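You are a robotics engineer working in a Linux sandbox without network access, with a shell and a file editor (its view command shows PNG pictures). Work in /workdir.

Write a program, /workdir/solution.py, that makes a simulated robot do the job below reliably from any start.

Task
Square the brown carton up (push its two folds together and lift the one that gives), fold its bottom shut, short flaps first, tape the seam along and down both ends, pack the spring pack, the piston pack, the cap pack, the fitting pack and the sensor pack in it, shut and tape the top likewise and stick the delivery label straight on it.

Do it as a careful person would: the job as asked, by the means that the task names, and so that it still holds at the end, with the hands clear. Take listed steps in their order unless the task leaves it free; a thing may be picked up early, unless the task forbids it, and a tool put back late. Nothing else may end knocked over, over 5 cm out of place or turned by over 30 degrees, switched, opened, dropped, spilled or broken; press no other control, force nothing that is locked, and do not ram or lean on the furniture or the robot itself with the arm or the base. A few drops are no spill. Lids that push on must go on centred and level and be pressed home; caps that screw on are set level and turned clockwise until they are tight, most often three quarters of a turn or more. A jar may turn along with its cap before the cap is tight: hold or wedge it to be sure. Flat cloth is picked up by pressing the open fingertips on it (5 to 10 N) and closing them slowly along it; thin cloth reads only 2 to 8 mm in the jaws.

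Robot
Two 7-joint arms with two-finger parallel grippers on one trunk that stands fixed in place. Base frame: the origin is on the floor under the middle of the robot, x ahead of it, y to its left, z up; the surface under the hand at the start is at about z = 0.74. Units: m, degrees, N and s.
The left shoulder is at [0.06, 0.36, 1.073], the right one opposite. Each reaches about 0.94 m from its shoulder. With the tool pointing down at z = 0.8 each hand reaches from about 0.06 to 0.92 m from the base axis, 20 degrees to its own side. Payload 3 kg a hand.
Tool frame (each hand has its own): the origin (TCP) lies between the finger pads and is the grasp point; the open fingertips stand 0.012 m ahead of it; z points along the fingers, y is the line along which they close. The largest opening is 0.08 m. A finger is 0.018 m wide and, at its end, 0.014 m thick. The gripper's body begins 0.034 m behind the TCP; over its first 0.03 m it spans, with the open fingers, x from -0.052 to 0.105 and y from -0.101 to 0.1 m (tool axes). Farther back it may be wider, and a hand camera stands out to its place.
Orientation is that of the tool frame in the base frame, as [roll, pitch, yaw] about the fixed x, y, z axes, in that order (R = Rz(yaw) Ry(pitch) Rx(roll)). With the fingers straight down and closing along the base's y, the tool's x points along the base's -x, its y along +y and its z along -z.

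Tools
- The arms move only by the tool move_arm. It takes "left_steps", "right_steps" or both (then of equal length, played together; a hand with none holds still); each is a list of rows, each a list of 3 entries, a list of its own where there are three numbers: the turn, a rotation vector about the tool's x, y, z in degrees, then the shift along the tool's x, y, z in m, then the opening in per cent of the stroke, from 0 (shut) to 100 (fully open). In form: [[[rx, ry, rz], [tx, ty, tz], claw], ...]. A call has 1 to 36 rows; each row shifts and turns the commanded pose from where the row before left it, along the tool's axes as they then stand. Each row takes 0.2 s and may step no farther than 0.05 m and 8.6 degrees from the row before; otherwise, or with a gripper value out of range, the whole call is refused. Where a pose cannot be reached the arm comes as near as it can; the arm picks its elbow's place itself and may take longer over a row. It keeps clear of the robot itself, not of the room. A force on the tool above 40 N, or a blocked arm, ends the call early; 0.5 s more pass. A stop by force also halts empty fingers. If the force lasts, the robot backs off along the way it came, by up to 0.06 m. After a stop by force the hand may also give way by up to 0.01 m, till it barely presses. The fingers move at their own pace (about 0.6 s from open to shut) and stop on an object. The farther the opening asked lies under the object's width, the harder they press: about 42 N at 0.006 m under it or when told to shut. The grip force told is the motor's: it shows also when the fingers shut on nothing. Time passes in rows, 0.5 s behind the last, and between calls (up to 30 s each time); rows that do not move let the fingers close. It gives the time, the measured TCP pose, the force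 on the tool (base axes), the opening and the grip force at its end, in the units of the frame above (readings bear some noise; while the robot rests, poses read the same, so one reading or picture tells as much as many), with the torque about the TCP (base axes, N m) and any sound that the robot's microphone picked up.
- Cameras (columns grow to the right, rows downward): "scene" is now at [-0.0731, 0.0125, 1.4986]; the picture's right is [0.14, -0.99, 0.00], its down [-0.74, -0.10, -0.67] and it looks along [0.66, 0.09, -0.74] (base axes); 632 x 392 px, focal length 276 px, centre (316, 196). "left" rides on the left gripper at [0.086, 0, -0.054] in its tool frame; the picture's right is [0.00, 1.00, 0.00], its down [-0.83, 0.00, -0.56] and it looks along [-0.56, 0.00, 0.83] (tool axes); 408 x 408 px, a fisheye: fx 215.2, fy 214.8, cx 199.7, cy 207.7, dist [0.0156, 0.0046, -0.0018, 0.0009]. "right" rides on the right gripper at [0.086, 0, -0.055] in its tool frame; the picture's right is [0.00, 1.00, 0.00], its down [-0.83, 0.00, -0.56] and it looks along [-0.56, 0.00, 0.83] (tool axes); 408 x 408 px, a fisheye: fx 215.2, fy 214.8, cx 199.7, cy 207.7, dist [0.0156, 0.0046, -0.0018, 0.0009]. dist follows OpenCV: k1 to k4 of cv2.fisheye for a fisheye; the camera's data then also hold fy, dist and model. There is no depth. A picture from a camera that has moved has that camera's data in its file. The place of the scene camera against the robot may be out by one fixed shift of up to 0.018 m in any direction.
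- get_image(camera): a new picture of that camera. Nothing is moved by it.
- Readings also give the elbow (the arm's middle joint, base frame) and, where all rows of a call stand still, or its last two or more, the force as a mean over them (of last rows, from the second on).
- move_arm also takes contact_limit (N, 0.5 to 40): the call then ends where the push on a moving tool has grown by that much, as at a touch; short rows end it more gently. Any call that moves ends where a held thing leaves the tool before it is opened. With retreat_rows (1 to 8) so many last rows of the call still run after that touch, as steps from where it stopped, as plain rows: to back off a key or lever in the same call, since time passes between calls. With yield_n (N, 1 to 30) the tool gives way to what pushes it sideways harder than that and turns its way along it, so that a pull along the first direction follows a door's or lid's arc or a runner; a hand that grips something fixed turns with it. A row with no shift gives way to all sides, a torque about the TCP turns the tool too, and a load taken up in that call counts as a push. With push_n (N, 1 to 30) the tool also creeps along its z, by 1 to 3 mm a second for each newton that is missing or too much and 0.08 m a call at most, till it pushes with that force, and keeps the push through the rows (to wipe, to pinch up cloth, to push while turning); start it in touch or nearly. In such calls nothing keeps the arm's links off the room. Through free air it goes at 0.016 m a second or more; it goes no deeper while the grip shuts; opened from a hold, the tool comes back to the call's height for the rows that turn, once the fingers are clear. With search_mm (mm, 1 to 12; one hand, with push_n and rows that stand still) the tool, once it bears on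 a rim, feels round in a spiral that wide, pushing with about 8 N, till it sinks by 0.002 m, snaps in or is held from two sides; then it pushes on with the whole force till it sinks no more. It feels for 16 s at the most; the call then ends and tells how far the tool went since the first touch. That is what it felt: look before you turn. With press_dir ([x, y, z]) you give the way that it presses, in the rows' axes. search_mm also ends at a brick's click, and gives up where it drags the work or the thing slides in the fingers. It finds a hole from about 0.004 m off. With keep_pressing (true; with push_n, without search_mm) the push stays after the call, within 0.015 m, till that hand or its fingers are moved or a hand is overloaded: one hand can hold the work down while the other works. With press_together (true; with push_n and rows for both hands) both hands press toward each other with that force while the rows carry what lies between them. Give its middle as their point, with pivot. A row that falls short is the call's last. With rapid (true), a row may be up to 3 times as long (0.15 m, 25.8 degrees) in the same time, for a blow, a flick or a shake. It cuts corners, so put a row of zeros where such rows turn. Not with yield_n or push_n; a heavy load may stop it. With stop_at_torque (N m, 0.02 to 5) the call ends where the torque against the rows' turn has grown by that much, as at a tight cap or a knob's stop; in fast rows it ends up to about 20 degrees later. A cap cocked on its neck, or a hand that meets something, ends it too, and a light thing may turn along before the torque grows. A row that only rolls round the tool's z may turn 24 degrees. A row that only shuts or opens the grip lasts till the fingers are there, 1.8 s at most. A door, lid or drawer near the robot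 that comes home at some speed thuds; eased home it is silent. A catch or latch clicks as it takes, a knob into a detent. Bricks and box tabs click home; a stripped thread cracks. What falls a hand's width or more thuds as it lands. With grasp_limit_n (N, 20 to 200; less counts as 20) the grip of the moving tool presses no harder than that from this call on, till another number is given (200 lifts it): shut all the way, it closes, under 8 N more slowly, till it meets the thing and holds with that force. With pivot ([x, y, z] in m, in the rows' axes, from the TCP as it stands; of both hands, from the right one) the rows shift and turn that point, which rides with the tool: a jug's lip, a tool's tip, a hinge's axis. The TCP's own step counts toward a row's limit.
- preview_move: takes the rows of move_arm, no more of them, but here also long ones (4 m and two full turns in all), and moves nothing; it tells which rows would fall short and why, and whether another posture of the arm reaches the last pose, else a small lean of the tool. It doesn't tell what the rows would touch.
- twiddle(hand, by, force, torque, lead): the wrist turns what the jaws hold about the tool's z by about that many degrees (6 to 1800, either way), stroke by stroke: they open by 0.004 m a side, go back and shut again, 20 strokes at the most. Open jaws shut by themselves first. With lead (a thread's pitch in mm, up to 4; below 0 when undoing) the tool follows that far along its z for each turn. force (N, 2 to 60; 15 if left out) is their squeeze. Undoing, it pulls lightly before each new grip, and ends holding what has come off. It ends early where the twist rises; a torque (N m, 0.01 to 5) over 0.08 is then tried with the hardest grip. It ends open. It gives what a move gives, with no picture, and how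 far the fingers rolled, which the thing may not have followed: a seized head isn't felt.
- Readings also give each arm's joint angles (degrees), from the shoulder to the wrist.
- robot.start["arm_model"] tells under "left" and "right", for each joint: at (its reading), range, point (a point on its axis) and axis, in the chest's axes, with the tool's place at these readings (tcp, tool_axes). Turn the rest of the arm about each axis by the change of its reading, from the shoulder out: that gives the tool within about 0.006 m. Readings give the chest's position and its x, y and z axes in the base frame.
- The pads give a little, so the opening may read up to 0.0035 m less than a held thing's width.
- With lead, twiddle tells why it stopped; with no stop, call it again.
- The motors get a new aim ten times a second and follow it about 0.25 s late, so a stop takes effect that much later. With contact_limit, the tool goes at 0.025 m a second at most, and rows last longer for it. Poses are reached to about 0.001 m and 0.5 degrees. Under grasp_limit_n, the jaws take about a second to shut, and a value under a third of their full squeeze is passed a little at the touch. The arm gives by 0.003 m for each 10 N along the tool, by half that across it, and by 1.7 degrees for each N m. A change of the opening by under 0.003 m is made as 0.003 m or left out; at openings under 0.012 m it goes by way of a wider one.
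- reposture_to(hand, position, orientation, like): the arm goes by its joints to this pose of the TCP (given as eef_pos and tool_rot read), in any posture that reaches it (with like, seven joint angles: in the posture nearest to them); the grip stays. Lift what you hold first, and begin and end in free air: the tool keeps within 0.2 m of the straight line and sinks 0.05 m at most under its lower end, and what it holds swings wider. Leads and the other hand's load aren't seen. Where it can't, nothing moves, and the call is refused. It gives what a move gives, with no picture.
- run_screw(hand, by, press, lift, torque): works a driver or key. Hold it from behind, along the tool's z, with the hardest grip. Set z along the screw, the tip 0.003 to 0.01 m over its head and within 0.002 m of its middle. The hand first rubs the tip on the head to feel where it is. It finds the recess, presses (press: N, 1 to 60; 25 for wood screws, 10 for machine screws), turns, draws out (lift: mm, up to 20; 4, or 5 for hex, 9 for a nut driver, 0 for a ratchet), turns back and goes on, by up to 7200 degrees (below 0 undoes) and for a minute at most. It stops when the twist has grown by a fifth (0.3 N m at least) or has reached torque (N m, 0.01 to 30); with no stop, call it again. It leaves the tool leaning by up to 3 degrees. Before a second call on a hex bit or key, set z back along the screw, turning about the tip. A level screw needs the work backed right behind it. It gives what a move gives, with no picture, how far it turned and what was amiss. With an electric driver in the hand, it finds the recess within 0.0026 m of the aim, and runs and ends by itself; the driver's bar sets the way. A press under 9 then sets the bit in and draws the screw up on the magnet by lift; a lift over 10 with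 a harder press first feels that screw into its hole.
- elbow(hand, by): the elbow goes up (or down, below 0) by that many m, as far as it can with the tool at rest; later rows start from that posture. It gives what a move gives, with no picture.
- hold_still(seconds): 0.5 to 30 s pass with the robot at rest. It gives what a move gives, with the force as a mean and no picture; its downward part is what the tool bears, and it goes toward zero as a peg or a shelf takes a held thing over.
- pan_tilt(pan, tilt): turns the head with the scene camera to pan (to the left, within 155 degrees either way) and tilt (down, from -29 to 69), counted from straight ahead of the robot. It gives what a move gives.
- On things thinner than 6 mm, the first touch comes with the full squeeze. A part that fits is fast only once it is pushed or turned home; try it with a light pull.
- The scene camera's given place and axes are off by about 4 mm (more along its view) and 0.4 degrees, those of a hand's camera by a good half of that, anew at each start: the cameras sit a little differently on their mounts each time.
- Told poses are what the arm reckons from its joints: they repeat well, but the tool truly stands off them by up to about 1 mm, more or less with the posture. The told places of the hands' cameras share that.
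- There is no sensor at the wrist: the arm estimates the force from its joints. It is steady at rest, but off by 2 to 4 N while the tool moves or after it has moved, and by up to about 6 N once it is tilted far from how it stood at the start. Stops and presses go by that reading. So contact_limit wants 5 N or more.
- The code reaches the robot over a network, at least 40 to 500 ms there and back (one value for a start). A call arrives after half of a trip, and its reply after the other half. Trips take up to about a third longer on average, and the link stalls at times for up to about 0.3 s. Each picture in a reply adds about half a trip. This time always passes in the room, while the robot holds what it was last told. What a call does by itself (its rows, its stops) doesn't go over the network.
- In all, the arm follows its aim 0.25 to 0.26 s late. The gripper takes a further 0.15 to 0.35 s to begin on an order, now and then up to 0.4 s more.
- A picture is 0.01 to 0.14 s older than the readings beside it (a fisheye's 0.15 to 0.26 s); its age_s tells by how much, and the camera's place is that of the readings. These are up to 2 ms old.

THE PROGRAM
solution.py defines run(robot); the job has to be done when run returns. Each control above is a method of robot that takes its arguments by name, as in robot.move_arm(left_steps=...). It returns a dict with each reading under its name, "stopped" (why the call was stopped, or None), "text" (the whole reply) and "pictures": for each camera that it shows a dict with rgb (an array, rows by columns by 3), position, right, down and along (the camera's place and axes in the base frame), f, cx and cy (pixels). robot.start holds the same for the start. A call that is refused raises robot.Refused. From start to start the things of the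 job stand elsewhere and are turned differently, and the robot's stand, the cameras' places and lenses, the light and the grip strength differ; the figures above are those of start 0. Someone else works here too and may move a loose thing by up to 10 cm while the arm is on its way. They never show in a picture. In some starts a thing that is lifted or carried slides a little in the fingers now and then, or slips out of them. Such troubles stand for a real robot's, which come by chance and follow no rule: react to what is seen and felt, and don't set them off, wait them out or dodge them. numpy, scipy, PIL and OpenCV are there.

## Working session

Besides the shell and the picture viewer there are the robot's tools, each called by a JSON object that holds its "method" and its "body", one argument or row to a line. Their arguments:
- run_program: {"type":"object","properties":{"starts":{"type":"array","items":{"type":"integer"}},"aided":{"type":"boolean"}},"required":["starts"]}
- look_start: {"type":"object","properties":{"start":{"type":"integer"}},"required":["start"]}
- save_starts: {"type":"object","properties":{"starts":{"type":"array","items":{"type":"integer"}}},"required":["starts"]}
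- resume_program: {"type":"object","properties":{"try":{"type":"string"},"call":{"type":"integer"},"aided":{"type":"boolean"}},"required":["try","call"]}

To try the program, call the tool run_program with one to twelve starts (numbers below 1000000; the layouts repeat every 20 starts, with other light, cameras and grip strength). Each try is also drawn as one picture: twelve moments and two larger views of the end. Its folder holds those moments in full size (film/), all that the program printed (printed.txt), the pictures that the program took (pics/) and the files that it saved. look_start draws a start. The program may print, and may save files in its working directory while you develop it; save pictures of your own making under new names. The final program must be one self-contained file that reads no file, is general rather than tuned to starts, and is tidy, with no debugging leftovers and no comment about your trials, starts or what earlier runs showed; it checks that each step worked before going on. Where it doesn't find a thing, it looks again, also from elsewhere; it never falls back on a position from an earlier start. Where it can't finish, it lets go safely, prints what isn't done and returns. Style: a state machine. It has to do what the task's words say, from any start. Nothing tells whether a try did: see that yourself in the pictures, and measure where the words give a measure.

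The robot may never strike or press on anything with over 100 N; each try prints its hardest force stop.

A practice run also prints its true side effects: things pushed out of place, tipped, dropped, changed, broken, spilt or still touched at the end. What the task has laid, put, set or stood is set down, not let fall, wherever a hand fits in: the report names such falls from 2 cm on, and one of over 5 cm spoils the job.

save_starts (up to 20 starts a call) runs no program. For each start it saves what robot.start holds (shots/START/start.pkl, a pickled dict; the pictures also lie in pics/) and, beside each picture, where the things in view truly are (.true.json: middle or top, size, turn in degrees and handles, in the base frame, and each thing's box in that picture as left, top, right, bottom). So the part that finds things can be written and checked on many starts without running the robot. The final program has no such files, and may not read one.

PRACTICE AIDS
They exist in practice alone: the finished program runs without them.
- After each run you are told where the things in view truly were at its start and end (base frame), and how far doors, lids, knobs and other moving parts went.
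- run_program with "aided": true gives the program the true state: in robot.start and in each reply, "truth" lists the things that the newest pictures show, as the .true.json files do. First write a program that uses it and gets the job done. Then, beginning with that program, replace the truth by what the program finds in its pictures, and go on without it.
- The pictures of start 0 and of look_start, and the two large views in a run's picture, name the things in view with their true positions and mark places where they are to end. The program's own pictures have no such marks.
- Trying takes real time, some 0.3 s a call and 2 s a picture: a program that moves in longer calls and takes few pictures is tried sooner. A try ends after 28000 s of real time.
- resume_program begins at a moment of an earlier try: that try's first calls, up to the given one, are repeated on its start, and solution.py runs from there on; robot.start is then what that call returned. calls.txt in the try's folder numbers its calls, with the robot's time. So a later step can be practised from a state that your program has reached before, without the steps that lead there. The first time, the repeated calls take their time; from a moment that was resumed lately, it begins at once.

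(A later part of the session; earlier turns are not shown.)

```bash
cd /workdir; ./lg 067_start13 140 158 | cut -c1-150 | sed 's/red_tape_gun.*//';  python3 dev/ends.py 067_start13
```

```text
# /workdir/runs/067_start13
140 298s tack>roll:2123 R(720,-153,1060)F(0,-1,-4) o22.1/22N 
141 300s tack>roll:2123 R(705,-159,1061)F(6,2,-3) miss3/2 o22.7/23N {'heard': 'rip'} 
142 307s roll:2124 R(656,-176,1118)F(4,0,8) miss4/1 o22.1/22N {'heard': 'rip, rip, rip'} 
143 312s :2125 L(599,-134,952) miss2/0
144 313s :2127 L(599,-134,939)F(-0,2,15) miss8/0
145 322s roll:2128 R(401,-273,1098) o22.1/22N {'heard': 'rip, rip, rip, rip'} 
146 323s roll:2128 R(383,-280,1091)F(0,1,-3) miss2/0 o22.1/22N 
147 326s roll:2129 R(307,-308,971)F(2,0,-4) miss2/0 o22.1/22N 
148 329s roll:2130 R(316,-304,938)F(-3,-2,-4) o22.1/22N {'heard': 'rip, rip'} C=(634,-274,871)y21t90 
149 331s roll:2131 R(336,-298,959)F(0,0,-6) miss2/0 o22.1/22N 
150 333s roll:2133 R(352,-292,966)F(2,1,-4) miss3/0 o22.1/22N 
 at -0.138 -0.088 56
151 335s roll:2133 R(365,-286,980)F(1,-2,-4) miss3/0 o22.1/22N 
 at -0.138 -0.086 50
152 337s roll:2133 R(374,-284,991)F(2,-0,-5) miss2/0 o22.1/22N 
 at -0.138 -0.083 46
153 338s roll:2133 R(384,-280,1003)F(1,-0,-6) miss2/0 o22.1/22N 
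 at -0.138 -0.078 42
154 340s roll:2133 R(394,-276,1016)F(-5,-3,-2) o22.1/22N 
 at -0.137 -0.072 38
155 342s roll:2133 R(405,-271,1028)F(-7,-2,-2) o22.7/22N 
 at -0.136 -0.066 34
156 344s roll:2133 R(416,-267,1039)F(-4,-3,-0) o23.0/22N 
 at -0.136 -0.06 30
157 346s :2136 R(444,-407,1038)F(1,1,-4) o22.1/22N {'heard': 'snap'} 
158 347s :2137 L(597,-134,981)
```

View /tmp/m.jpg

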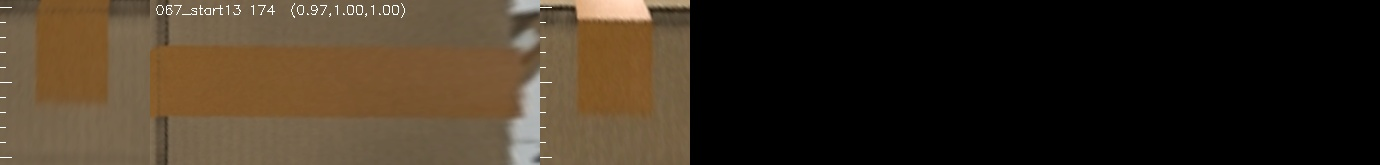

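```bash
cd /workdir && wc -l src/* && cat src/50_job*
```

```text
  306 src/00_base.py
  387 src/10_vision.py
  216 src/20_poses.py
  168 src/30_arms.py
  287 src/40_scene.py
  626 src/50_job.py
 1990 total
# ----------------------------------------------------------------- the job

STEPS = ("squaring the carton up", "folding its bottom shut", "taping its bottom", "packing",
         "folding its top shut", "taping its top", "sticking the label on")
SURVEY = (((0.57, 0.12, 1.1), (0.57, -0.28, 1.1)), ((0.72, 0.2, 1.05), (0.72, -0.45, 1.05)),
          ((0.7, -0.05, 1.07), (0.5, -0.5, 1.05)), ((0.5, 0.28, 1.05), (0.62, -0.2, 1.1)))
HOVER = 0.13                            # from this high a hand takes a last look at its target
TRIES = {"clear": 20, "align": 14, "inspect": 14, "crease": 6, "pack": 20}      # entries allowed; others have four
FALLBACK = {"crack": "align", "square": "align", "stand": "align",              # where to go on after trouble
            "crease": "inspect", "shut": "inspect"}


class Job:
    """The state machine: each state does one step and returns the state to follow."""

    def __init__(self, robot):
        self.arms, self.scene = Arms(robot), Scene()
        self.wall, self.skew = None, FLAT_SKEW  # the carton while it lies
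        self.box = None                     # and once it stands
        self.packed = []                    # the packs as they lie in it
        self.carrying = ()                  # the hands that bear a load
        self.has_gun = False
        self.done = 0                       # how many of the STEPS are done
        self.entries = collections.Counter()

    def run(self, state):
        """Goes through the states; one that meets trouble lets go and begins anew."""
        while state:
            self.entries[state.__name__] += 1
            if self.entries[state.__name__] > TRIES.get(state.__name__, 4):
                break
            try:
                state = state()
            except (Trouble, self.arms.robot.Refused) as trouble:
                print(f"Trouble in state {state.__name__}: {trouble}")
                self.let_go()
                state = getattr(self, FALLBACK.get(state.__name__, state.__name__))
        self.let_go()
        print("Not done: " + ", ".join(STEPS[self.done:]) if STEPS[self.done:] else "The job is done.")

    def finished(self, steps):
        if steps > self.done:
            self.done = steps
            self.entries.clear()

    # -- getting about

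    def go(self, hand, goal, load=0.0):
        self.arms.lead(hand, *self.scene.route(hand, self.arms.aims[hand], goal, load))

    def go_both(self, goal):
        """Takes both hands to the poses that a function gives for each side."""
        self.arms.move({hand: self.scene.route(hand, self.arms.aims[hand], goal(SIDE[hand])) for hand in HANDS})

    def go_alone(self, hand, goal):
        """Takes one hand to a pose and the other one out of its way."""
        self.go_both(lambda side: goal if side == SIDE[hand] else aside_pose(side))

    def let_go(self):
        """Sets down whatever the hands bear, opens them and lifts them clear."""
        arms = self.arms
        for step in (self.return_gun, self.lower_load, self.release,
                     *(functools.partial(self.go, hand, aside_pose(SIDE[hand])) for hand in ("left", "right", "left"))):
            try:
                step()
            except (Trouble, arms.robot.Refused) as trouble:
                print(f"Trouble in letting go: {trouble}")

    def lower_load(self):
        hands, self.carrying = self.carrying, ()
        if hands and not self.arms.lost_hold and all(self.arms.opening(hand) > 0.0015 for hand in hands):
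            drop = min(self.arms.aims[hand].at[2] for hand in hands) - TABLE - 0.02
            self.arms.move({hand: [self.arms.aims[hand].shifted(-drop * Z)] for hand in hands}, contact_limit=7)

    def release(self):
        arms = self.arms
        for hand in HANDS:
            if arms.aims[hand].opening < arms.opening(hand) - 0.002:
                arms.jaws([hand], min(OPEN, arms.opening(hand) + 0.012))
        arms.move({hand: [arms.aims[hand].backed(0.03 * (arms.aims[hand].at[2] < 1.03))] for hand in HANDS}, step=0.015)

    # -- looking

    def look_round(self, places):
        self.arms.move({hand: [Pose(vec(*at), DOWN, OPEN)] for hand, at in zip(HANDS, places)})
        return self.arms.look(*HANDS)

    def see_carton(self, faces, guess, shapes, spread):
        """Looks at the carton from both sides and fits a model to it; if need be, from elsewhere too."""
        views = []
        for viewpoint in (guess, guess._replace(yaw=guess.yaw - 25), guess._replace(yaw=guess.yaw + 25)):
            self.go_both(lambda side: park_pose(viewpoint, side))
            for hand in HANDS:
                self.arms.ease(hand)
            views += self.arms.look(*HANDS)
            spot, values, quality = find_carton(views, faces, guess, shapes, spread)
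            if quality > 0.65:
                self.scene.carton = spot, faces(spot, *values)
                return spot, values
        raise Trouble("the carton was not found")

    def expect_lying(self, wall, skew):
        self.wall, self.skew = wall, skew
        self.scene.carton = wall, lying_faces(wall, skew)

    def see_lying(self):
        shapes = [[skew] for skew in (self.skew, 6, 30, 52, 75)]
        self.wall, (skew,) = self.see_carton(lying_faces, self.wall, shapes, [15])
        self.skew = max(skew, FLAT_SKEW)

    def expect_box(self, **changes):
        self.box = self.box._replace(**changes)
        self.scene.carton = self.box.spot, self.box.faces()

    def see_box(self, **changes):
        self.expect_box(**changes)
        upright = self.box.upright
        shapes = [self.box[2:], (80, 0, 0, 0, 0), (90, -45, -45, 20, 20), (90, 40, 40, 86, 86), (90, 90, 90, 90, 90)]
        spot, angles = self.see_carton(lambda s, *a: Standing(s, upright, *a).faces(), self.box.spot, shapes,
                                       (8, 14, 14, 14, 14))
        self.box = Standing(spot, upright, *angles)

    def see_pack(self, hand, pack):
        """Looks at a pack from where the hand is; it has to be about where it was thought to be."""
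        if not self.scene.find_packs(self.arms.look(hand), [pack.name]):
            self.scene.packs[pack.name] = pack.at(None)
            raise Trouble(f"the {pack.name} is not where it was")
        return self.scene.packs[pack.name]

    def find_lost_packs(self):
        scene, views = self.scene, []
        for places in SURVEY + (None,):
            lost = [name for name, pack in scene.packs.items() if not pack.spot]
            if not lost:
                return
            if not places:
                raise Trouble(f"the {lost[0]} was not found")
            views += self.look_round(places)
            scene.find_packs(views, lost)

    # -- handling packs

    def pick(self, pack, grasp):
        """Takes a pack with the left hand; None if it turns out to lie elsewhere."""
        self.go_alone("left", pack_grasp(pack, *grasp).shifted(HOVER * Z))
        seen = self.see_pack("left", pack)
        if seen.spot.distance(pack.spot) > 0.008 or abs(seen.spot.yaw - pack.spot.yaw) > 8 or seen.height != pack.height:
            return None
        pose = pack_grasp(seen, *grasp)
        self.scene.upset.add(pack.name)
        self.arms.lead("left", pose.shifted(0.03 * Z))
        if self.arms.lead("left", pose, contact_limit=10):
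            raise Trouble(f"the fingers met something on their way to the {pack.name}")
        self.arms.grip(["left"], gripped_size(pack, grasp[0]) - 0.001, 0.005, 30)
        self.scene.packs[pack.name] = pack.at(None)
        self.carrying = ("left",)
        self.arms.lead("left", self.arms.aims["left"].shifted(0.02 * Z), step=0.01)
        return seen

    def restage(self, pack, grasp, moved):
        if not self.pick(pack, grasp):
            return
        pose = pack_grasp(moved, *grasp)
        self.go("left", pose.opened(None).shifted(0.025 * Z), pack.height)
        self.arms.lead("left", pose.opened(None).shifted(-0.001 * Z), contact_limit=7)
        self.arms.jaws(["left"], pose.opening)
        self.carrying = ()
        self.scene.packs[pack.name] = moved
        self.scene.upset.discard(pack.name)
        self.arms.lead("left", pose.shifted(HOVER * Z))
        self.see_pack("left", moved)

    def drag(self, pack, hand, pose, shift):
        self.go_alone(hand, pose.shifted(HOVER * Z))
        error = self.see_pack(hand, pack).spot.point() - pack.spot.point()
        if np.linalg.norm(error) > 0.008:
            return
        pose = self.press(hand, pose.shifted(error))
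        self.arms.lead(hand, pose.shifted(shift), step=0.01)
        self.scene.packs[pack.name] = pack.shifted(error + shift)
        self.arms.lead(hand, pose.shifted(shift + HOVER * Z))
        self.see_pack(hand, self.scene.packs[pack.name])

    def press(self, hand, pose):
        """Lowers the hand on what it should touch at the pose and presses on it lightly."""
        self.arms.lead(hand, pose.shifted(0.015 * Z))
        if not self.arms.lead(hand, pose.shifted(-0.007 * Z), contact_limit=6):
            raise Trouble("the fingers found nothing to press on")
        pose = pose.at_height(self.arms.aims[hand].at[2] - 0.003)
        self.arms.lead(hand, pose)
        return pose

    def make_room(self, packs, zones):
        """Moves one of the packs out of the way; False if none can be moved."""
        scene = self.scene
        for pack in packs:
            grasp = scene.grasp(pack, scene.obstacles(pack.name), False)
            moved = grasp and scene.staged(pack, grasp, zones)
            if moved:
                self.restage(pack, grasp, moved)
                return True
        for pack in packs:
            plan = scene.drag(pack)
            if plan:
                self.drag(pack, *plan)
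                return True
        return False

    # -- states: making room

    def survey(self):
        views = []
        for places in SURVEY:
            views += self.look_round(places)
            if len(views) > 2 and self.scene.survey(views):
                self.wall = wall_spot(self.scene.carton[0])
                return self.clear
        raise Trouble("not all things were found")

    def clear(self):
        """Moves the packs that lie where the carton is to be worked on, one each time."""
        self.find_lost_packs()
        scene, zones = self.scene, self.scene.work_zones()
        if self.make_room([pack for pack in scene.packs.values() if scene.in_the_way(pack, zones)], zones):
            return self.clear
        return self.align

    def align(self):
        """Looks how far the lying carton is open; if it is flat, slides it to where it has room."""
        self.see_lying()
        if self.skew > 60:
            return self.stand
        goal, flat = self.scene.opening, flat_spot(self.wall)
        leeway = self.entries["align"]
        if self.skew > 25 or flat.distance(goal) < 0.005 * leeway and abs(flat.yaw - goal.yaw) < 1.5 * leeway:
            return self.square if self.skew > 7 else self.crack
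        self.go_alone("right", flat_press(flat, 0.03))
        rise = self.press("right", flat_press(flat, 0)).at[2] - flat_press(flat, 0).at[2]
        self.arms.lead("right", *(flat_press(spot, rise) for spot in spots_between(flat, goal, 8)), step=0.01)
        self.expect_lying(wall_spot(goal), self.skew)
        return self.align

    # -- states: erecting the carton

    def crack(self):
        """Pushes the two folds together and lifts the one that gives."""
        wall, arms = self.wall, self.arms

        def hands(skew, depth, standoff=0.0):
            return lambda side: fold_stop(wall, 2, standoff) if side > 0 else fold_push(wall, skew, depth)
        self.go_both(lambda side: hands(2, -0.007, 0.006)(side).shifted(0.025 * Z))
        arms.lead_both(lambda side: [hands(2, -0.007, 0.006)(side)], step=0.01)
        for way in (((2, 0.015), (2, 0.026)), ((2.5, 0.026), (3, 0.026), (4, 0.026), (6, 0.026)),
                    ((10, 0.022), (20, 0.014), (30, 0.008), (45, 0.005), (30, 0), (15, 0), (10, -0.01))):
            arms.lead_both(lambda side: [hands(*stage)(side) for stage in way], step=0.006)
        arms.lead("left", fold_stop(wall, 2, 0.006))
        self.expect_lying(wall, 12)
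        return self.align

    def square(self):
        """Raises the fold and bends the carton over past square, so that it stays open."""
        wall, skew, arms = self.wall, self.skew, self.arms

        def hands(angle, standoff, push, gap):
            return lambda side: fold_stop(wall, angle, standoff) if side > 0 else fold_nest(wall, angle, push, gap)
        self.go_both(lambda side: hands(skew, 0.008, -0.015, 0.006)(side).shifted(0.025 * Z))
        arms.lead_both(lambda side: [hands(skew, 0.008, -0.015, 0.006)(side), hands(skew, 0, 0, 0.006)(side)], step=0.01)
        self.expect_lying(wall, 90)
        arms.lead_both(lambda side: [hands(angle, 0, 0.003, np.interp(angle, [76, 90], [0.006, -0.008]))(side)
                                     for angle in sweep(skew, 90, 2.5)])
        away = fold_stop(wall, 90, 0.008)
        arms.lead("left", away, away.at_height(1.05), aside_pose(1))

        def bent(angle):
            slid = wall.shifted(-wall.left * np.interp(angle, [120, 133], [0, 0.025]))
            return fold_nest(slid, angle, 0.003, np.interp(angle, [95, 120], [-0.008, -0.002]), np.interp(angle, [110, 133], [15, 9]))
        arms.lead("right", *map(bent, sweep(90, 133, 3)))
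        arms.lead("right", bent(133).shifted(0.1 * Z - 0.08 * wall.left), step=0.01)
        self.expect_lying(wall.shifted(-0.025 * wall.left), 73)
        return self.align

    def stand(self):
        """Lifts the open sleeve by a bottom flap and stands it up, bottom uppermost."""
        wall, skew, arms, goal = self.wall, self.skew, self.arms, self.scene.work
        grip = hoist_pose(wall, skew)
        self.go_alone("left", grip.backed(0.05))
        arms.lead("left", grip, step=0.02)
        arms.grip(["left"], CARD, 0.002, 60)
        self.carrying = ("left",)
        standing = hanging_pose(goal, skew)
        way = [Pose(grip.at + (standing.at - grip.at) * angle / 90, turn(wall.left, angle) @ grip.axes)
               .at_height(TABLE + 0.24 * sin(angle) + 0.16 * cos(angle) + 0.045) for angle in range(0, 91, 15)]
        arms.lead("left", *way, standing.shifted(0.045 * Z), standing.shifted(0.02 * Z), step=0.025)
        arms.lead("left", standing, step=0.005)
        arms.jaws(["left"], 0.04)
        self.carrying = ()
        self.box = Standing(goal, False, skew)
        return self.splay

    def splay(self):
        """Holds the carton square by its long flaps and bends these out of the short ones' way."""
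        self.see_box()
        box, arms, goal = self.box, self.arms, self.scene.work

        def pinch(side, angle, spot=goal, skew=90.0, lift=0.0):
            return pinch_pose(spot, box.upright, side, angle, skew, lift)
< truncated lines 315-357 >
        depth = self.press("right", edge).at[2] - edge.at[2] - 0.001
        way = [short_flap_pose(box, upright, end, angle, depth + np.interp(angle, [10, 40], [0, 0.003]))
               for angle in (first, *sweep(first, 92, 5))]
        if self.arms.lead("right", *way, contact_limit=25):
            raise Trouble("the fingers slipped off the short flap")
        way = [short_flap_pose(box, upright, end, angle, 0.002) for angle in sweep(92, 44, 8)]
        self.arms.lead("right", *way, way[-1].shifted(0.03 * Z), step=0.02)
        self.expect_box(**{"far" if end > 0 else "near": 44})
        return self.inspect

    def shut(self):
        """Holds the short flaps down and folds the long ones over them."""
        box, upright, arms = self.box.spot, self.box.upright, self.arms

        def long_flap(side, angles, standoff=0.0):
            return [long_flap_pose(box, upright, side, angle, standoff) for angle in angles]
        under = {side: long_flap(side, [angle], 0.018)[0] for side, angle in ((1, self.box.left), (-1, self.box.right))}
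        self.go_both(lambda side: under[1].shifted(0.05 * box.left) if side > 0 else short_flaps_hold(box, upright, 0.11))
        arms.move({"left": [under[1]], "right": [short_flaps_hold(box, upright, 0.06)]})
        arms.lead("right", short_flaps_hold(box, upright, 0.001), step=0.006)
        arms.bear_down("right", 17)
        arms.lead("left", *long_flap(1, sweep(self.box.left, 69, 6)), step=0.012)
        arms.lead("right", arms.aims["right"].shifted(0.006 * Z).backed(0.01), short_flaps_hold(box, upright, 0.001).backed(0.09),
                  step=0.02)
        arms.lead("left", *long_flap(1, sweep(69, 90, 7)), step=0.012)
        if arms.force("left")[2] < 4:
            raise Trouble("the left flap got away")
        outside = under[-1].shifted(-0.05 * box.left)
        arms.lead("right", outside.at_height(arms.aims["right"].at[2] + 0.03), outside, under[-1])
        arms.lead("right", *long_flap(-1, sweep(self.box.right, 90, 7)), step=0.012)
        arms.wait(2)
        arms.lead_both(lambda side: long_flap(side, sweep(90, 35, 10)) + long_flap(side, [30], 0.02), step=0.02)
        self.see_box(left=40, right=40, near=86, far=86)
        if min(self.box.left, self.box.right) < 20:
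            raise Trouble("a long flap did not stay folded")
        self.finished(5 if upright else 2)
        return self.tape

    def slide_box(self, goal):
        """Slides and turns the box between both hands."""
        for _ in range(3):
            now, upright = self.box.spot, self.box.upright
            if now.distance(goal) < 0.012 and abs(now.yaw - goal.yaw) < 4:
                return
            self.go_both(lambda side: hug_pose(now, upright, side, 0.012))
            self.arms.lead_both(lambda side: [hug_pose(spot, upright, side, -0.003) for spot in [now, *spots_between(now, goal, 8)]]
                                + [hug_pose(goal, upright, side, 0.012)], step=0.01)
            self.see_box(spot=goal)
        raise Trouble("the box did not slide to its place")

    def take_gun(self):
        scene, arms = self.scene, self.arms
        views = []
        for offset in (0.0, 0.06, -0.06):
            self.go("right", gun_grasp(scene.gun).opened(0.05).shifted(vec(0, offset, HOVER + 0.04 + abs(offset))))
            views += arms.look("right")
            gun = find_gun(views, scene.gun)
            if gun:
                break
        else:
            raise Trouble("the tape gun was not found")
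        scene.gun, pose = gun, gun_grasp(gun)
        arms.swing_out()
        self.go("right", pose.shifted(0.04 * Z))
        if arms.lead("right", pose, contact_limit=10) and arms.aims["right"].at[2] > pose.at[2] + 0.004:
            raise Trouble("the fingers met something on their way to the tape gun")
        arms.grip(["right"], 0.022, 0.003)
        self.has_gun = True
        arms.lead("right", pose.shifted(0.02 * Z), step=0.005)
        arms.lead("right", pose.at_height(1.0))

    def return_gun(self):
        arms, pose = self.arms, gun_grasp(self.scene.gun) if self.has_gun else None
        if self.has_gun and arms.opening("right") > 0.012:
            arms.lead("right", arms.aims["right"].at_height(max(1.05, arms.aims["right"].at[2])), pose.at_height(1.05),
                      pose.shifted(0.025 * Z))
            arms.lead("right", pose.shifted(-0.002 * Z), contact_limit=9)
            arms.jaws(["right"], 0.05)
            arms.lead("right", pose.shifted(HOVER * Z))
        self.has_gun = False

    def roll(self, step, *stations):
        """Leads the gun's roller through stations, given as (along the seam, over the flaps, lean)."""
        fine = [stations[0]] + [station for a, b in zip(stations, stations[1:])
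                                for station in np.linspace(a, b, 2 + int(abs(a[2] - b[2]) / 8))[1:]]
        self.arms.lead("right", *(roller_pose(self.box.spot, self.box.upright, *station) for station in fine), step=step)

    def tack(self):
        """Presses the tape's end on the far wall till it is heard to come off the roll."""
        for depth, lean in ((0.048, 15), (0.048, 20), (0.044, 10), (0.038, 15), (0.034, 5)):
            self.roll(0.02, (0.142, -depth, lean))
            self.roll(0.004, *[(0.123, -depth, lean)] * 3)
            if "rip" in self.arms.heard:
                return lean
        raise Trouble("the tape does not stick")

    def tape(self):
        """Runs the tape up the far end, along the seam and down the near end, and cuts it."""
        if self.entries["tape"] > 1:
            self.see_box()
        self.slide_box(self.scene.taping)
        box, upright, arms = self.box.spot, self.box.upright, self.arms
        self.take_gun()
        arms.lead("right", roller_pose(box, upright, 0.0, 0.04, 8).shifted(-0.2 * box.left))
        self.go("left", seam_hold(box, upright, 0.075))
        arms.lead("left", *(seam_hold(box, upright, rise) for rise in (0.055, 0.04, 0.025, 0.012, -0.008)), step=0.007)
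        self.roll(0.03, (0.1, 0.04, 8), (0.147, 0.03, 15), (0.145, -0.01, 15))
        lean = self.tack()
        self.roll(0.005, (0.123, -0.005, lean), (0.124, 0.014, lean), (0.117, 0.014, 8), (0.117, 0.007, 8), (0.05, 0.007, 8))
        arms.lead("left", seam_hold(box, upright, 0.012).shifted(0.02 * Z), edge_hold(box, upright, 0.03).shifted(0.04 * box.left),
                  edge_hold(box, upright, 0.01))
        arms.lead("left", edge_hold(box, upright, -0.01), step=0.005)
        self.roll(0.008, (-0.1, 0.007, 20), (-0.123, 0.007, 20), (-0.144, 0.008, 40))
        self.roll(0.016, (-0.144, 0.008, 40), (-0.142, -0.012, 82))
        self.roll(0.004, (-0.131, -0.012, 82), (-0.131, -0.012, 82), (-0.131, -0.045, 82))
        self.roll(0.016, (-0.145, -0.042, 82), (-0.145, -0.068, 45), (-0.145, -0.068, 30))
        self.roll(0.003, (-0.136, -0.068, 30), (-0.136, -0.068, 30))
        clear = roller_pose(box, upright, -0.16, -0.06, 30)
        arms.lead("right", clear, clear.shifted(-0.14 * box.left), step=0.02)
        arms.lead("left", edge_hold(box, upright, 0.04))
        self.return_gun()
        self.see_box(left=90, right=90, near=90, far=90)
        if not self.is_taped():
            return self.tape
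        self.finished(6 if upright else 3)
        return self.label if upright else self.turn_over

    def is_taped(self):
        box, upright, views = self.box.spot, self.box.upright, []
        self.go("left", aside_pose(1))
        for pose in end_views(box, upright):
            self.go("right", pose)
            views += self.arms.look("right")
        self.go("right", park_pose(box, -1))
        return min(tape_cover(views, box, upright)) > 0.6

    def turn_over(self):
        """Tips the box onto its far end and on onto its taped bottom, held between both hands."""
        if self.entries["turn_over"] > 1:
            self.see_box()
        self.slide_box(self.scene.work)
        box, goal = self.box.spot, self.scene.work
        self.roll_box(box, goal, -180, (-0.045, 0.165), (0.05, 0.1685), 0.247)
        self.roll_box(goal, goal, -90, (-0.022, 0.1685), (0.045, 0.092), 0.205)
        self.arms.lead_both(lambda side: [squeeze_pose(goal.point(0.045, 0, 0.1), goal, side, 0, 0.03)])
        self.box = Standing(goal, True)
        return self.splay

    def roll_box(self, now, goal, roll, grip, landing, height):
        """A quarter turn; the grip and its landing are given as (along, height)."""
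        arms = self.arms

        def hold(side, spot, place, angle, gap=-0.009):
            return squeeze_pose(spot.point(place[0], 0, place[1]), spot, side, angle, gap)
        if roll == -180:
            self.go_both(lambda side: hold(side, now, grip, roll, 0.03))
        arms.lead_both(lambda side: [hold(side, now, grip, roll, 0.012)], step=0.02)
        arms.lead_both(lambda side: [hold(side, now, grip, roll)] * 3, step=0.007)
        if (arms.force("left") - arms.force("right")) @ now.left < 16:
            raise Trouble("the hands do not feel the box between them")
        self.carrying = HANDS
        angles = sweep(0, 90, 6)
        places = [(grip[0] + (landing[0] - grip[0]) * angle / 90, height) for angle in angles]
        arms.lead_both(lambda side: [hold(side, now, (grip[0], height), roll)]
                       + [hold(side, goal, place, roll + angle) for place, angle in zip(places, angles)]
                       + [hold(side, goal, (landing[0], landing[1] + 0.012), roll + 90)], step=0.02)
        arms.lead_both(lambda side: [hold(side, goal, landing, roll + 90), hold(side, goal, landing, roll + 90, 0.012)], step=0.004)
        self.carrying = ()

    # -- states: packing and labelling

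    def pack(self):
        """Puts the next pack in the box."""
        scene, arms, box = self.scene, self.arms, self.box.spot
        if not scene.packs:
            self.finished(4)
            return self.inspect
        pack = next(iter(scene.packs.values()))
        if not pack.spot and self.see_packed(pack._replace(floor=2 * CARD).ways_to_lie()):
            return self.pack
        self.find_lost_packs()
        pack = scene.packs[pack.name]
        grasp = scene.grasp(pack, scene.obstacles(pack.name), True)
        if not grasp:
            zones = scene.work_zones()[-1:]
            if not self.make_room([pack], zones) and not self.make_room(list(scene.packs.values())[1:], zones):
                raise Trouble(f"the hand cannot get at the {pack.name}")
            return self.pack
        stations = packing_way(box, pack, self.packed)
        if not stations:
            raise Trouble(f"there is no room in the box for the {pack.name}")
        if not self.pick(pack, grasp):
            return self.pack
        way = [packing_pose(box, pack, *station) for station in stations]
        self.go("left", way[0].at_height(TABLE + HINGE[True] + pack.height), pack.height)
        arms.lead("left", way[0].shifted(0.045 * Z), step=0.015)
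        if arms.lead("left", *way, contact_limit=12) and arms.aims["left"].at[2] > TABLE + HINGE[True] - 0.012:
            raise Trouble(f"the {pack.name} does not go into the box")
        arms.jaws(["left"], pack.width + 0.009)
        self.carrying = ()
        arms.lead("left", arms.aims["left"].shifted(0.025 * Z), way[0].at_height(TABLE + 0.2), step=0.02)
        lying = landed(box, pack, *stations[-1])
        if not self.see_packed([lying]):
            self.note_packed(lying)
        return self.pack

    def see_packed(self, ways):
        """Looks into the box for a pack that lies in one of these ways, and for where the others are now."""
        box = self.box.spot
        self.go_alone("left", inspecting_pose(box))
        view = self.arms.look("left")[0]
        if len(self.packed) < len(PUSHES):
            self.packed = [find_packed(view, [other], box, []) or other for other in self.packed]
        pack = find_packed(view, ways, box, self.packed)
        if pack:
            under = [other.top for other in self.packed if other.block().clearance(pack.spot.point()[None]) < 0]
            self.note_packed(pack._replace(floor=max([pack.floor] + under)))
        return bool(pack)

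    def note_packed(self, pack):
        self.packed.append(pack)
        del self.scene.packs[pack.name]

    def take_label(self):
        """Slips a finger under the label's free end, shuts the jaws on it and peels it off."""
        scene, arms = self.scene, self.arms
        views = []
        for azimuth in (180, 140, 220):
            self.go_alone("left", watching(scene.label.point(0, 0, FEEDER[2]), scene.label.yaw + azimuth, 10, 0.15))
            views += arms.look("left")
            label = find_label(views, scene.area, scene.label)
            if label:
                break
        else:
            raise Trouble("the label was not found")
        scene.label = label

        def jaw(forward, up, opening):
            return label_jaw(label, FEEDER[2], forward, up, 50, opening)
        self.go("left", jaw(-0.06, -0.01, 0.04))
        arms.lead("left", jaw(-0.0265, -0.012, 0.04), jaw(-0.0265, 0.003, 0.04), jaw(-0.01, 0.012, 0.04), step=0.005)
        arms.lead("left", *(jaw(-0.01, 0.012, opening) for opening in (0.032, 0.024, 0.016, 0.008, 0, 0, 0, 0)), grasp_limit_n=20)
        arms.lead("left", jaw(-0.02, 0.025, 0), jaw(-0.045, 0.05, 0), jaw(-0.075, 0.08, 0), jaw(-0.115, 0.12, 0), step=0.008)

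    def label(self):
        """Lays the label on one half of the top and rubs it down."""
        if self.entries["label"] > 1:
            self.see_box()
        self.slide_box(self.scene.work)
        arms, height = self.arms, HINGE[True] + CARD
        goal = self.box.spot.shifted(-0.036 * self.box.spot.left)
        self.take_label()
        arms.ease("left")

        def jaw(forward, up, opening=0.0):
            return label_jaw(goal, height, forward, up, 55, opening)
        self.go("left", jaw(0.024, 0.095), 0.09)
        arms.lead("left", jaw(0.024, 0.076), jaw(-0.003, 0.033), jaw(-0.009, 0.0127), step=0.006)
        arms.swing_out()
        self.go("right", label_press(goal, height + 0.012, 0.046).backed(0.04))
        arms.lead("right", *(label_press(goal, height + rise, 0.046) for rise in (0.012, -0.003)), step=0.008)
        arms.lead("left", *(jaw(-0.009, 0.0127, opening) for opening in (0.01, 0.02, 0.03, 0.03, 0.03)))
        arms.lead("left", jaw(-0.03, 0.0127, 0.03), jaw(-0.06, 0.03, 0.03), step=0.006)
        self.go("left", aside_pose(1))
        for along in (0.04, 0.0, -0.04):
            arms.lead("right", *(label_press(goal, height + rise, along) for rise in (0.012, -0.004, -0.004, 0.012)), step=0.008)
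        self.go("right", park_pose(goal, -1))
        stuck = find_label_on(arms.look("right"), goal, height)
        if not stuck or abs(stuck.yaw - goal.yaw) > 8:
            raise Trouble("the label does not lie straight on the box")
        self.finished(7)
        return None


def run(robot):
    job = Job(robot)
    job.run(job.survey)
```

```bash
cd /workdir && sed -n 310,362p src/50_job.py
```

```text
                                         for angle in sweep(first, last, 5)])
        first = {1: min(box.left, 0), -1: min(box.right, 0)}
        self.go_both(lambda side: pinch(side, first[side], box.spot, box.skew).opened(0.04).backed(0.05))
        arms.lead_both(lambda side: [pinch(side, first[side], box.spot, box.skew)], step=0.02)
        arms.grip(HANDS, CARD, 0.002, 60)
        self.carrying = HANDS
        arms.lead_both(lambda side: [pinch(side, first[side], spot, box.skew + (90 - box.skew) * k / 4)
                                     for k, spot in enumerate(spots_between(box.spot, goal, 4), 1)], step=0.01)
        if not box.upright or not box.is_splayed():
            bend(max(first.values()), -90)
            if not box.upright:
                arms.wait(8)
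            bend(-90, -42)
            first = {1: -42, -1: -42}
        arms.jaws(HANDS, 0.03)
        self.carrying = ()
        arms.lead_both(lambda side: [pinch(side, first[side]).backed(0.06)])
        self.expect_box(spot=goal, skew=90, left=first[1], right=first[-1])
        return self.inspect

    def inspect(self):
        """Looks at the open carton and names what it needs next."""
        self.see_box()
        box, goal = self.box, self.scene.work
        if abs(box.skew - 90) > 6 or not box.is_splayed() or box.spot.distance(goal) > 0.025 or abs(box.spot.yaw - goal.yaw) > 6:
            return self.splay
        self.finished(1)
        if box.upright and self.scene.packs:
            return self.pack
        return self.crease if min(box.near, box.far) < 30 else self.shut

    # -- states: shutting and taping

    def crease(self):
        """Presses on a short flap's edge, which keeps the carton from sliding, and draws it inward."""
        box, upright = self.box.spot, self.box.upright
        end, first = (1, self.box.far) if self.box.far < 30 else (-1, self.box.near)
        first *= first > 10
        edge = short_flap_pose(box, upright, end, first)
        self.go_alone("right", edge.shifted(0.02 * Z))
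        depth = self.press("right", edge).at[2] - edge.at[2] - 0.001
        way = [short_flap_pose(box, upright, end, angle, depth + np.interp(angle, [10, 40], [0, 0.003]))
               for angle in (first, *sweep(first, 92, 5))]
        if self.arms.lead("right", *way, contact_limit=25):
            raise Trouble("the fingers slipped off the short flap")
        way = [short_flap_pose(box, upright, end, angle, 0.002) for angle in sweep(92, 44, 8)]
        self.arms.lead("right", *way, way[-1].shifted(0.03 * Z), step=0.02)
        self.expect_box(**{"far" if end > 0 else "near": 44})
        return self.inspect

    def shut(self):
        """Holds the short flaps down and folds the long ones over them."""
        box, upright, arms = self.box.spot, self.box.upright, self.arms
```

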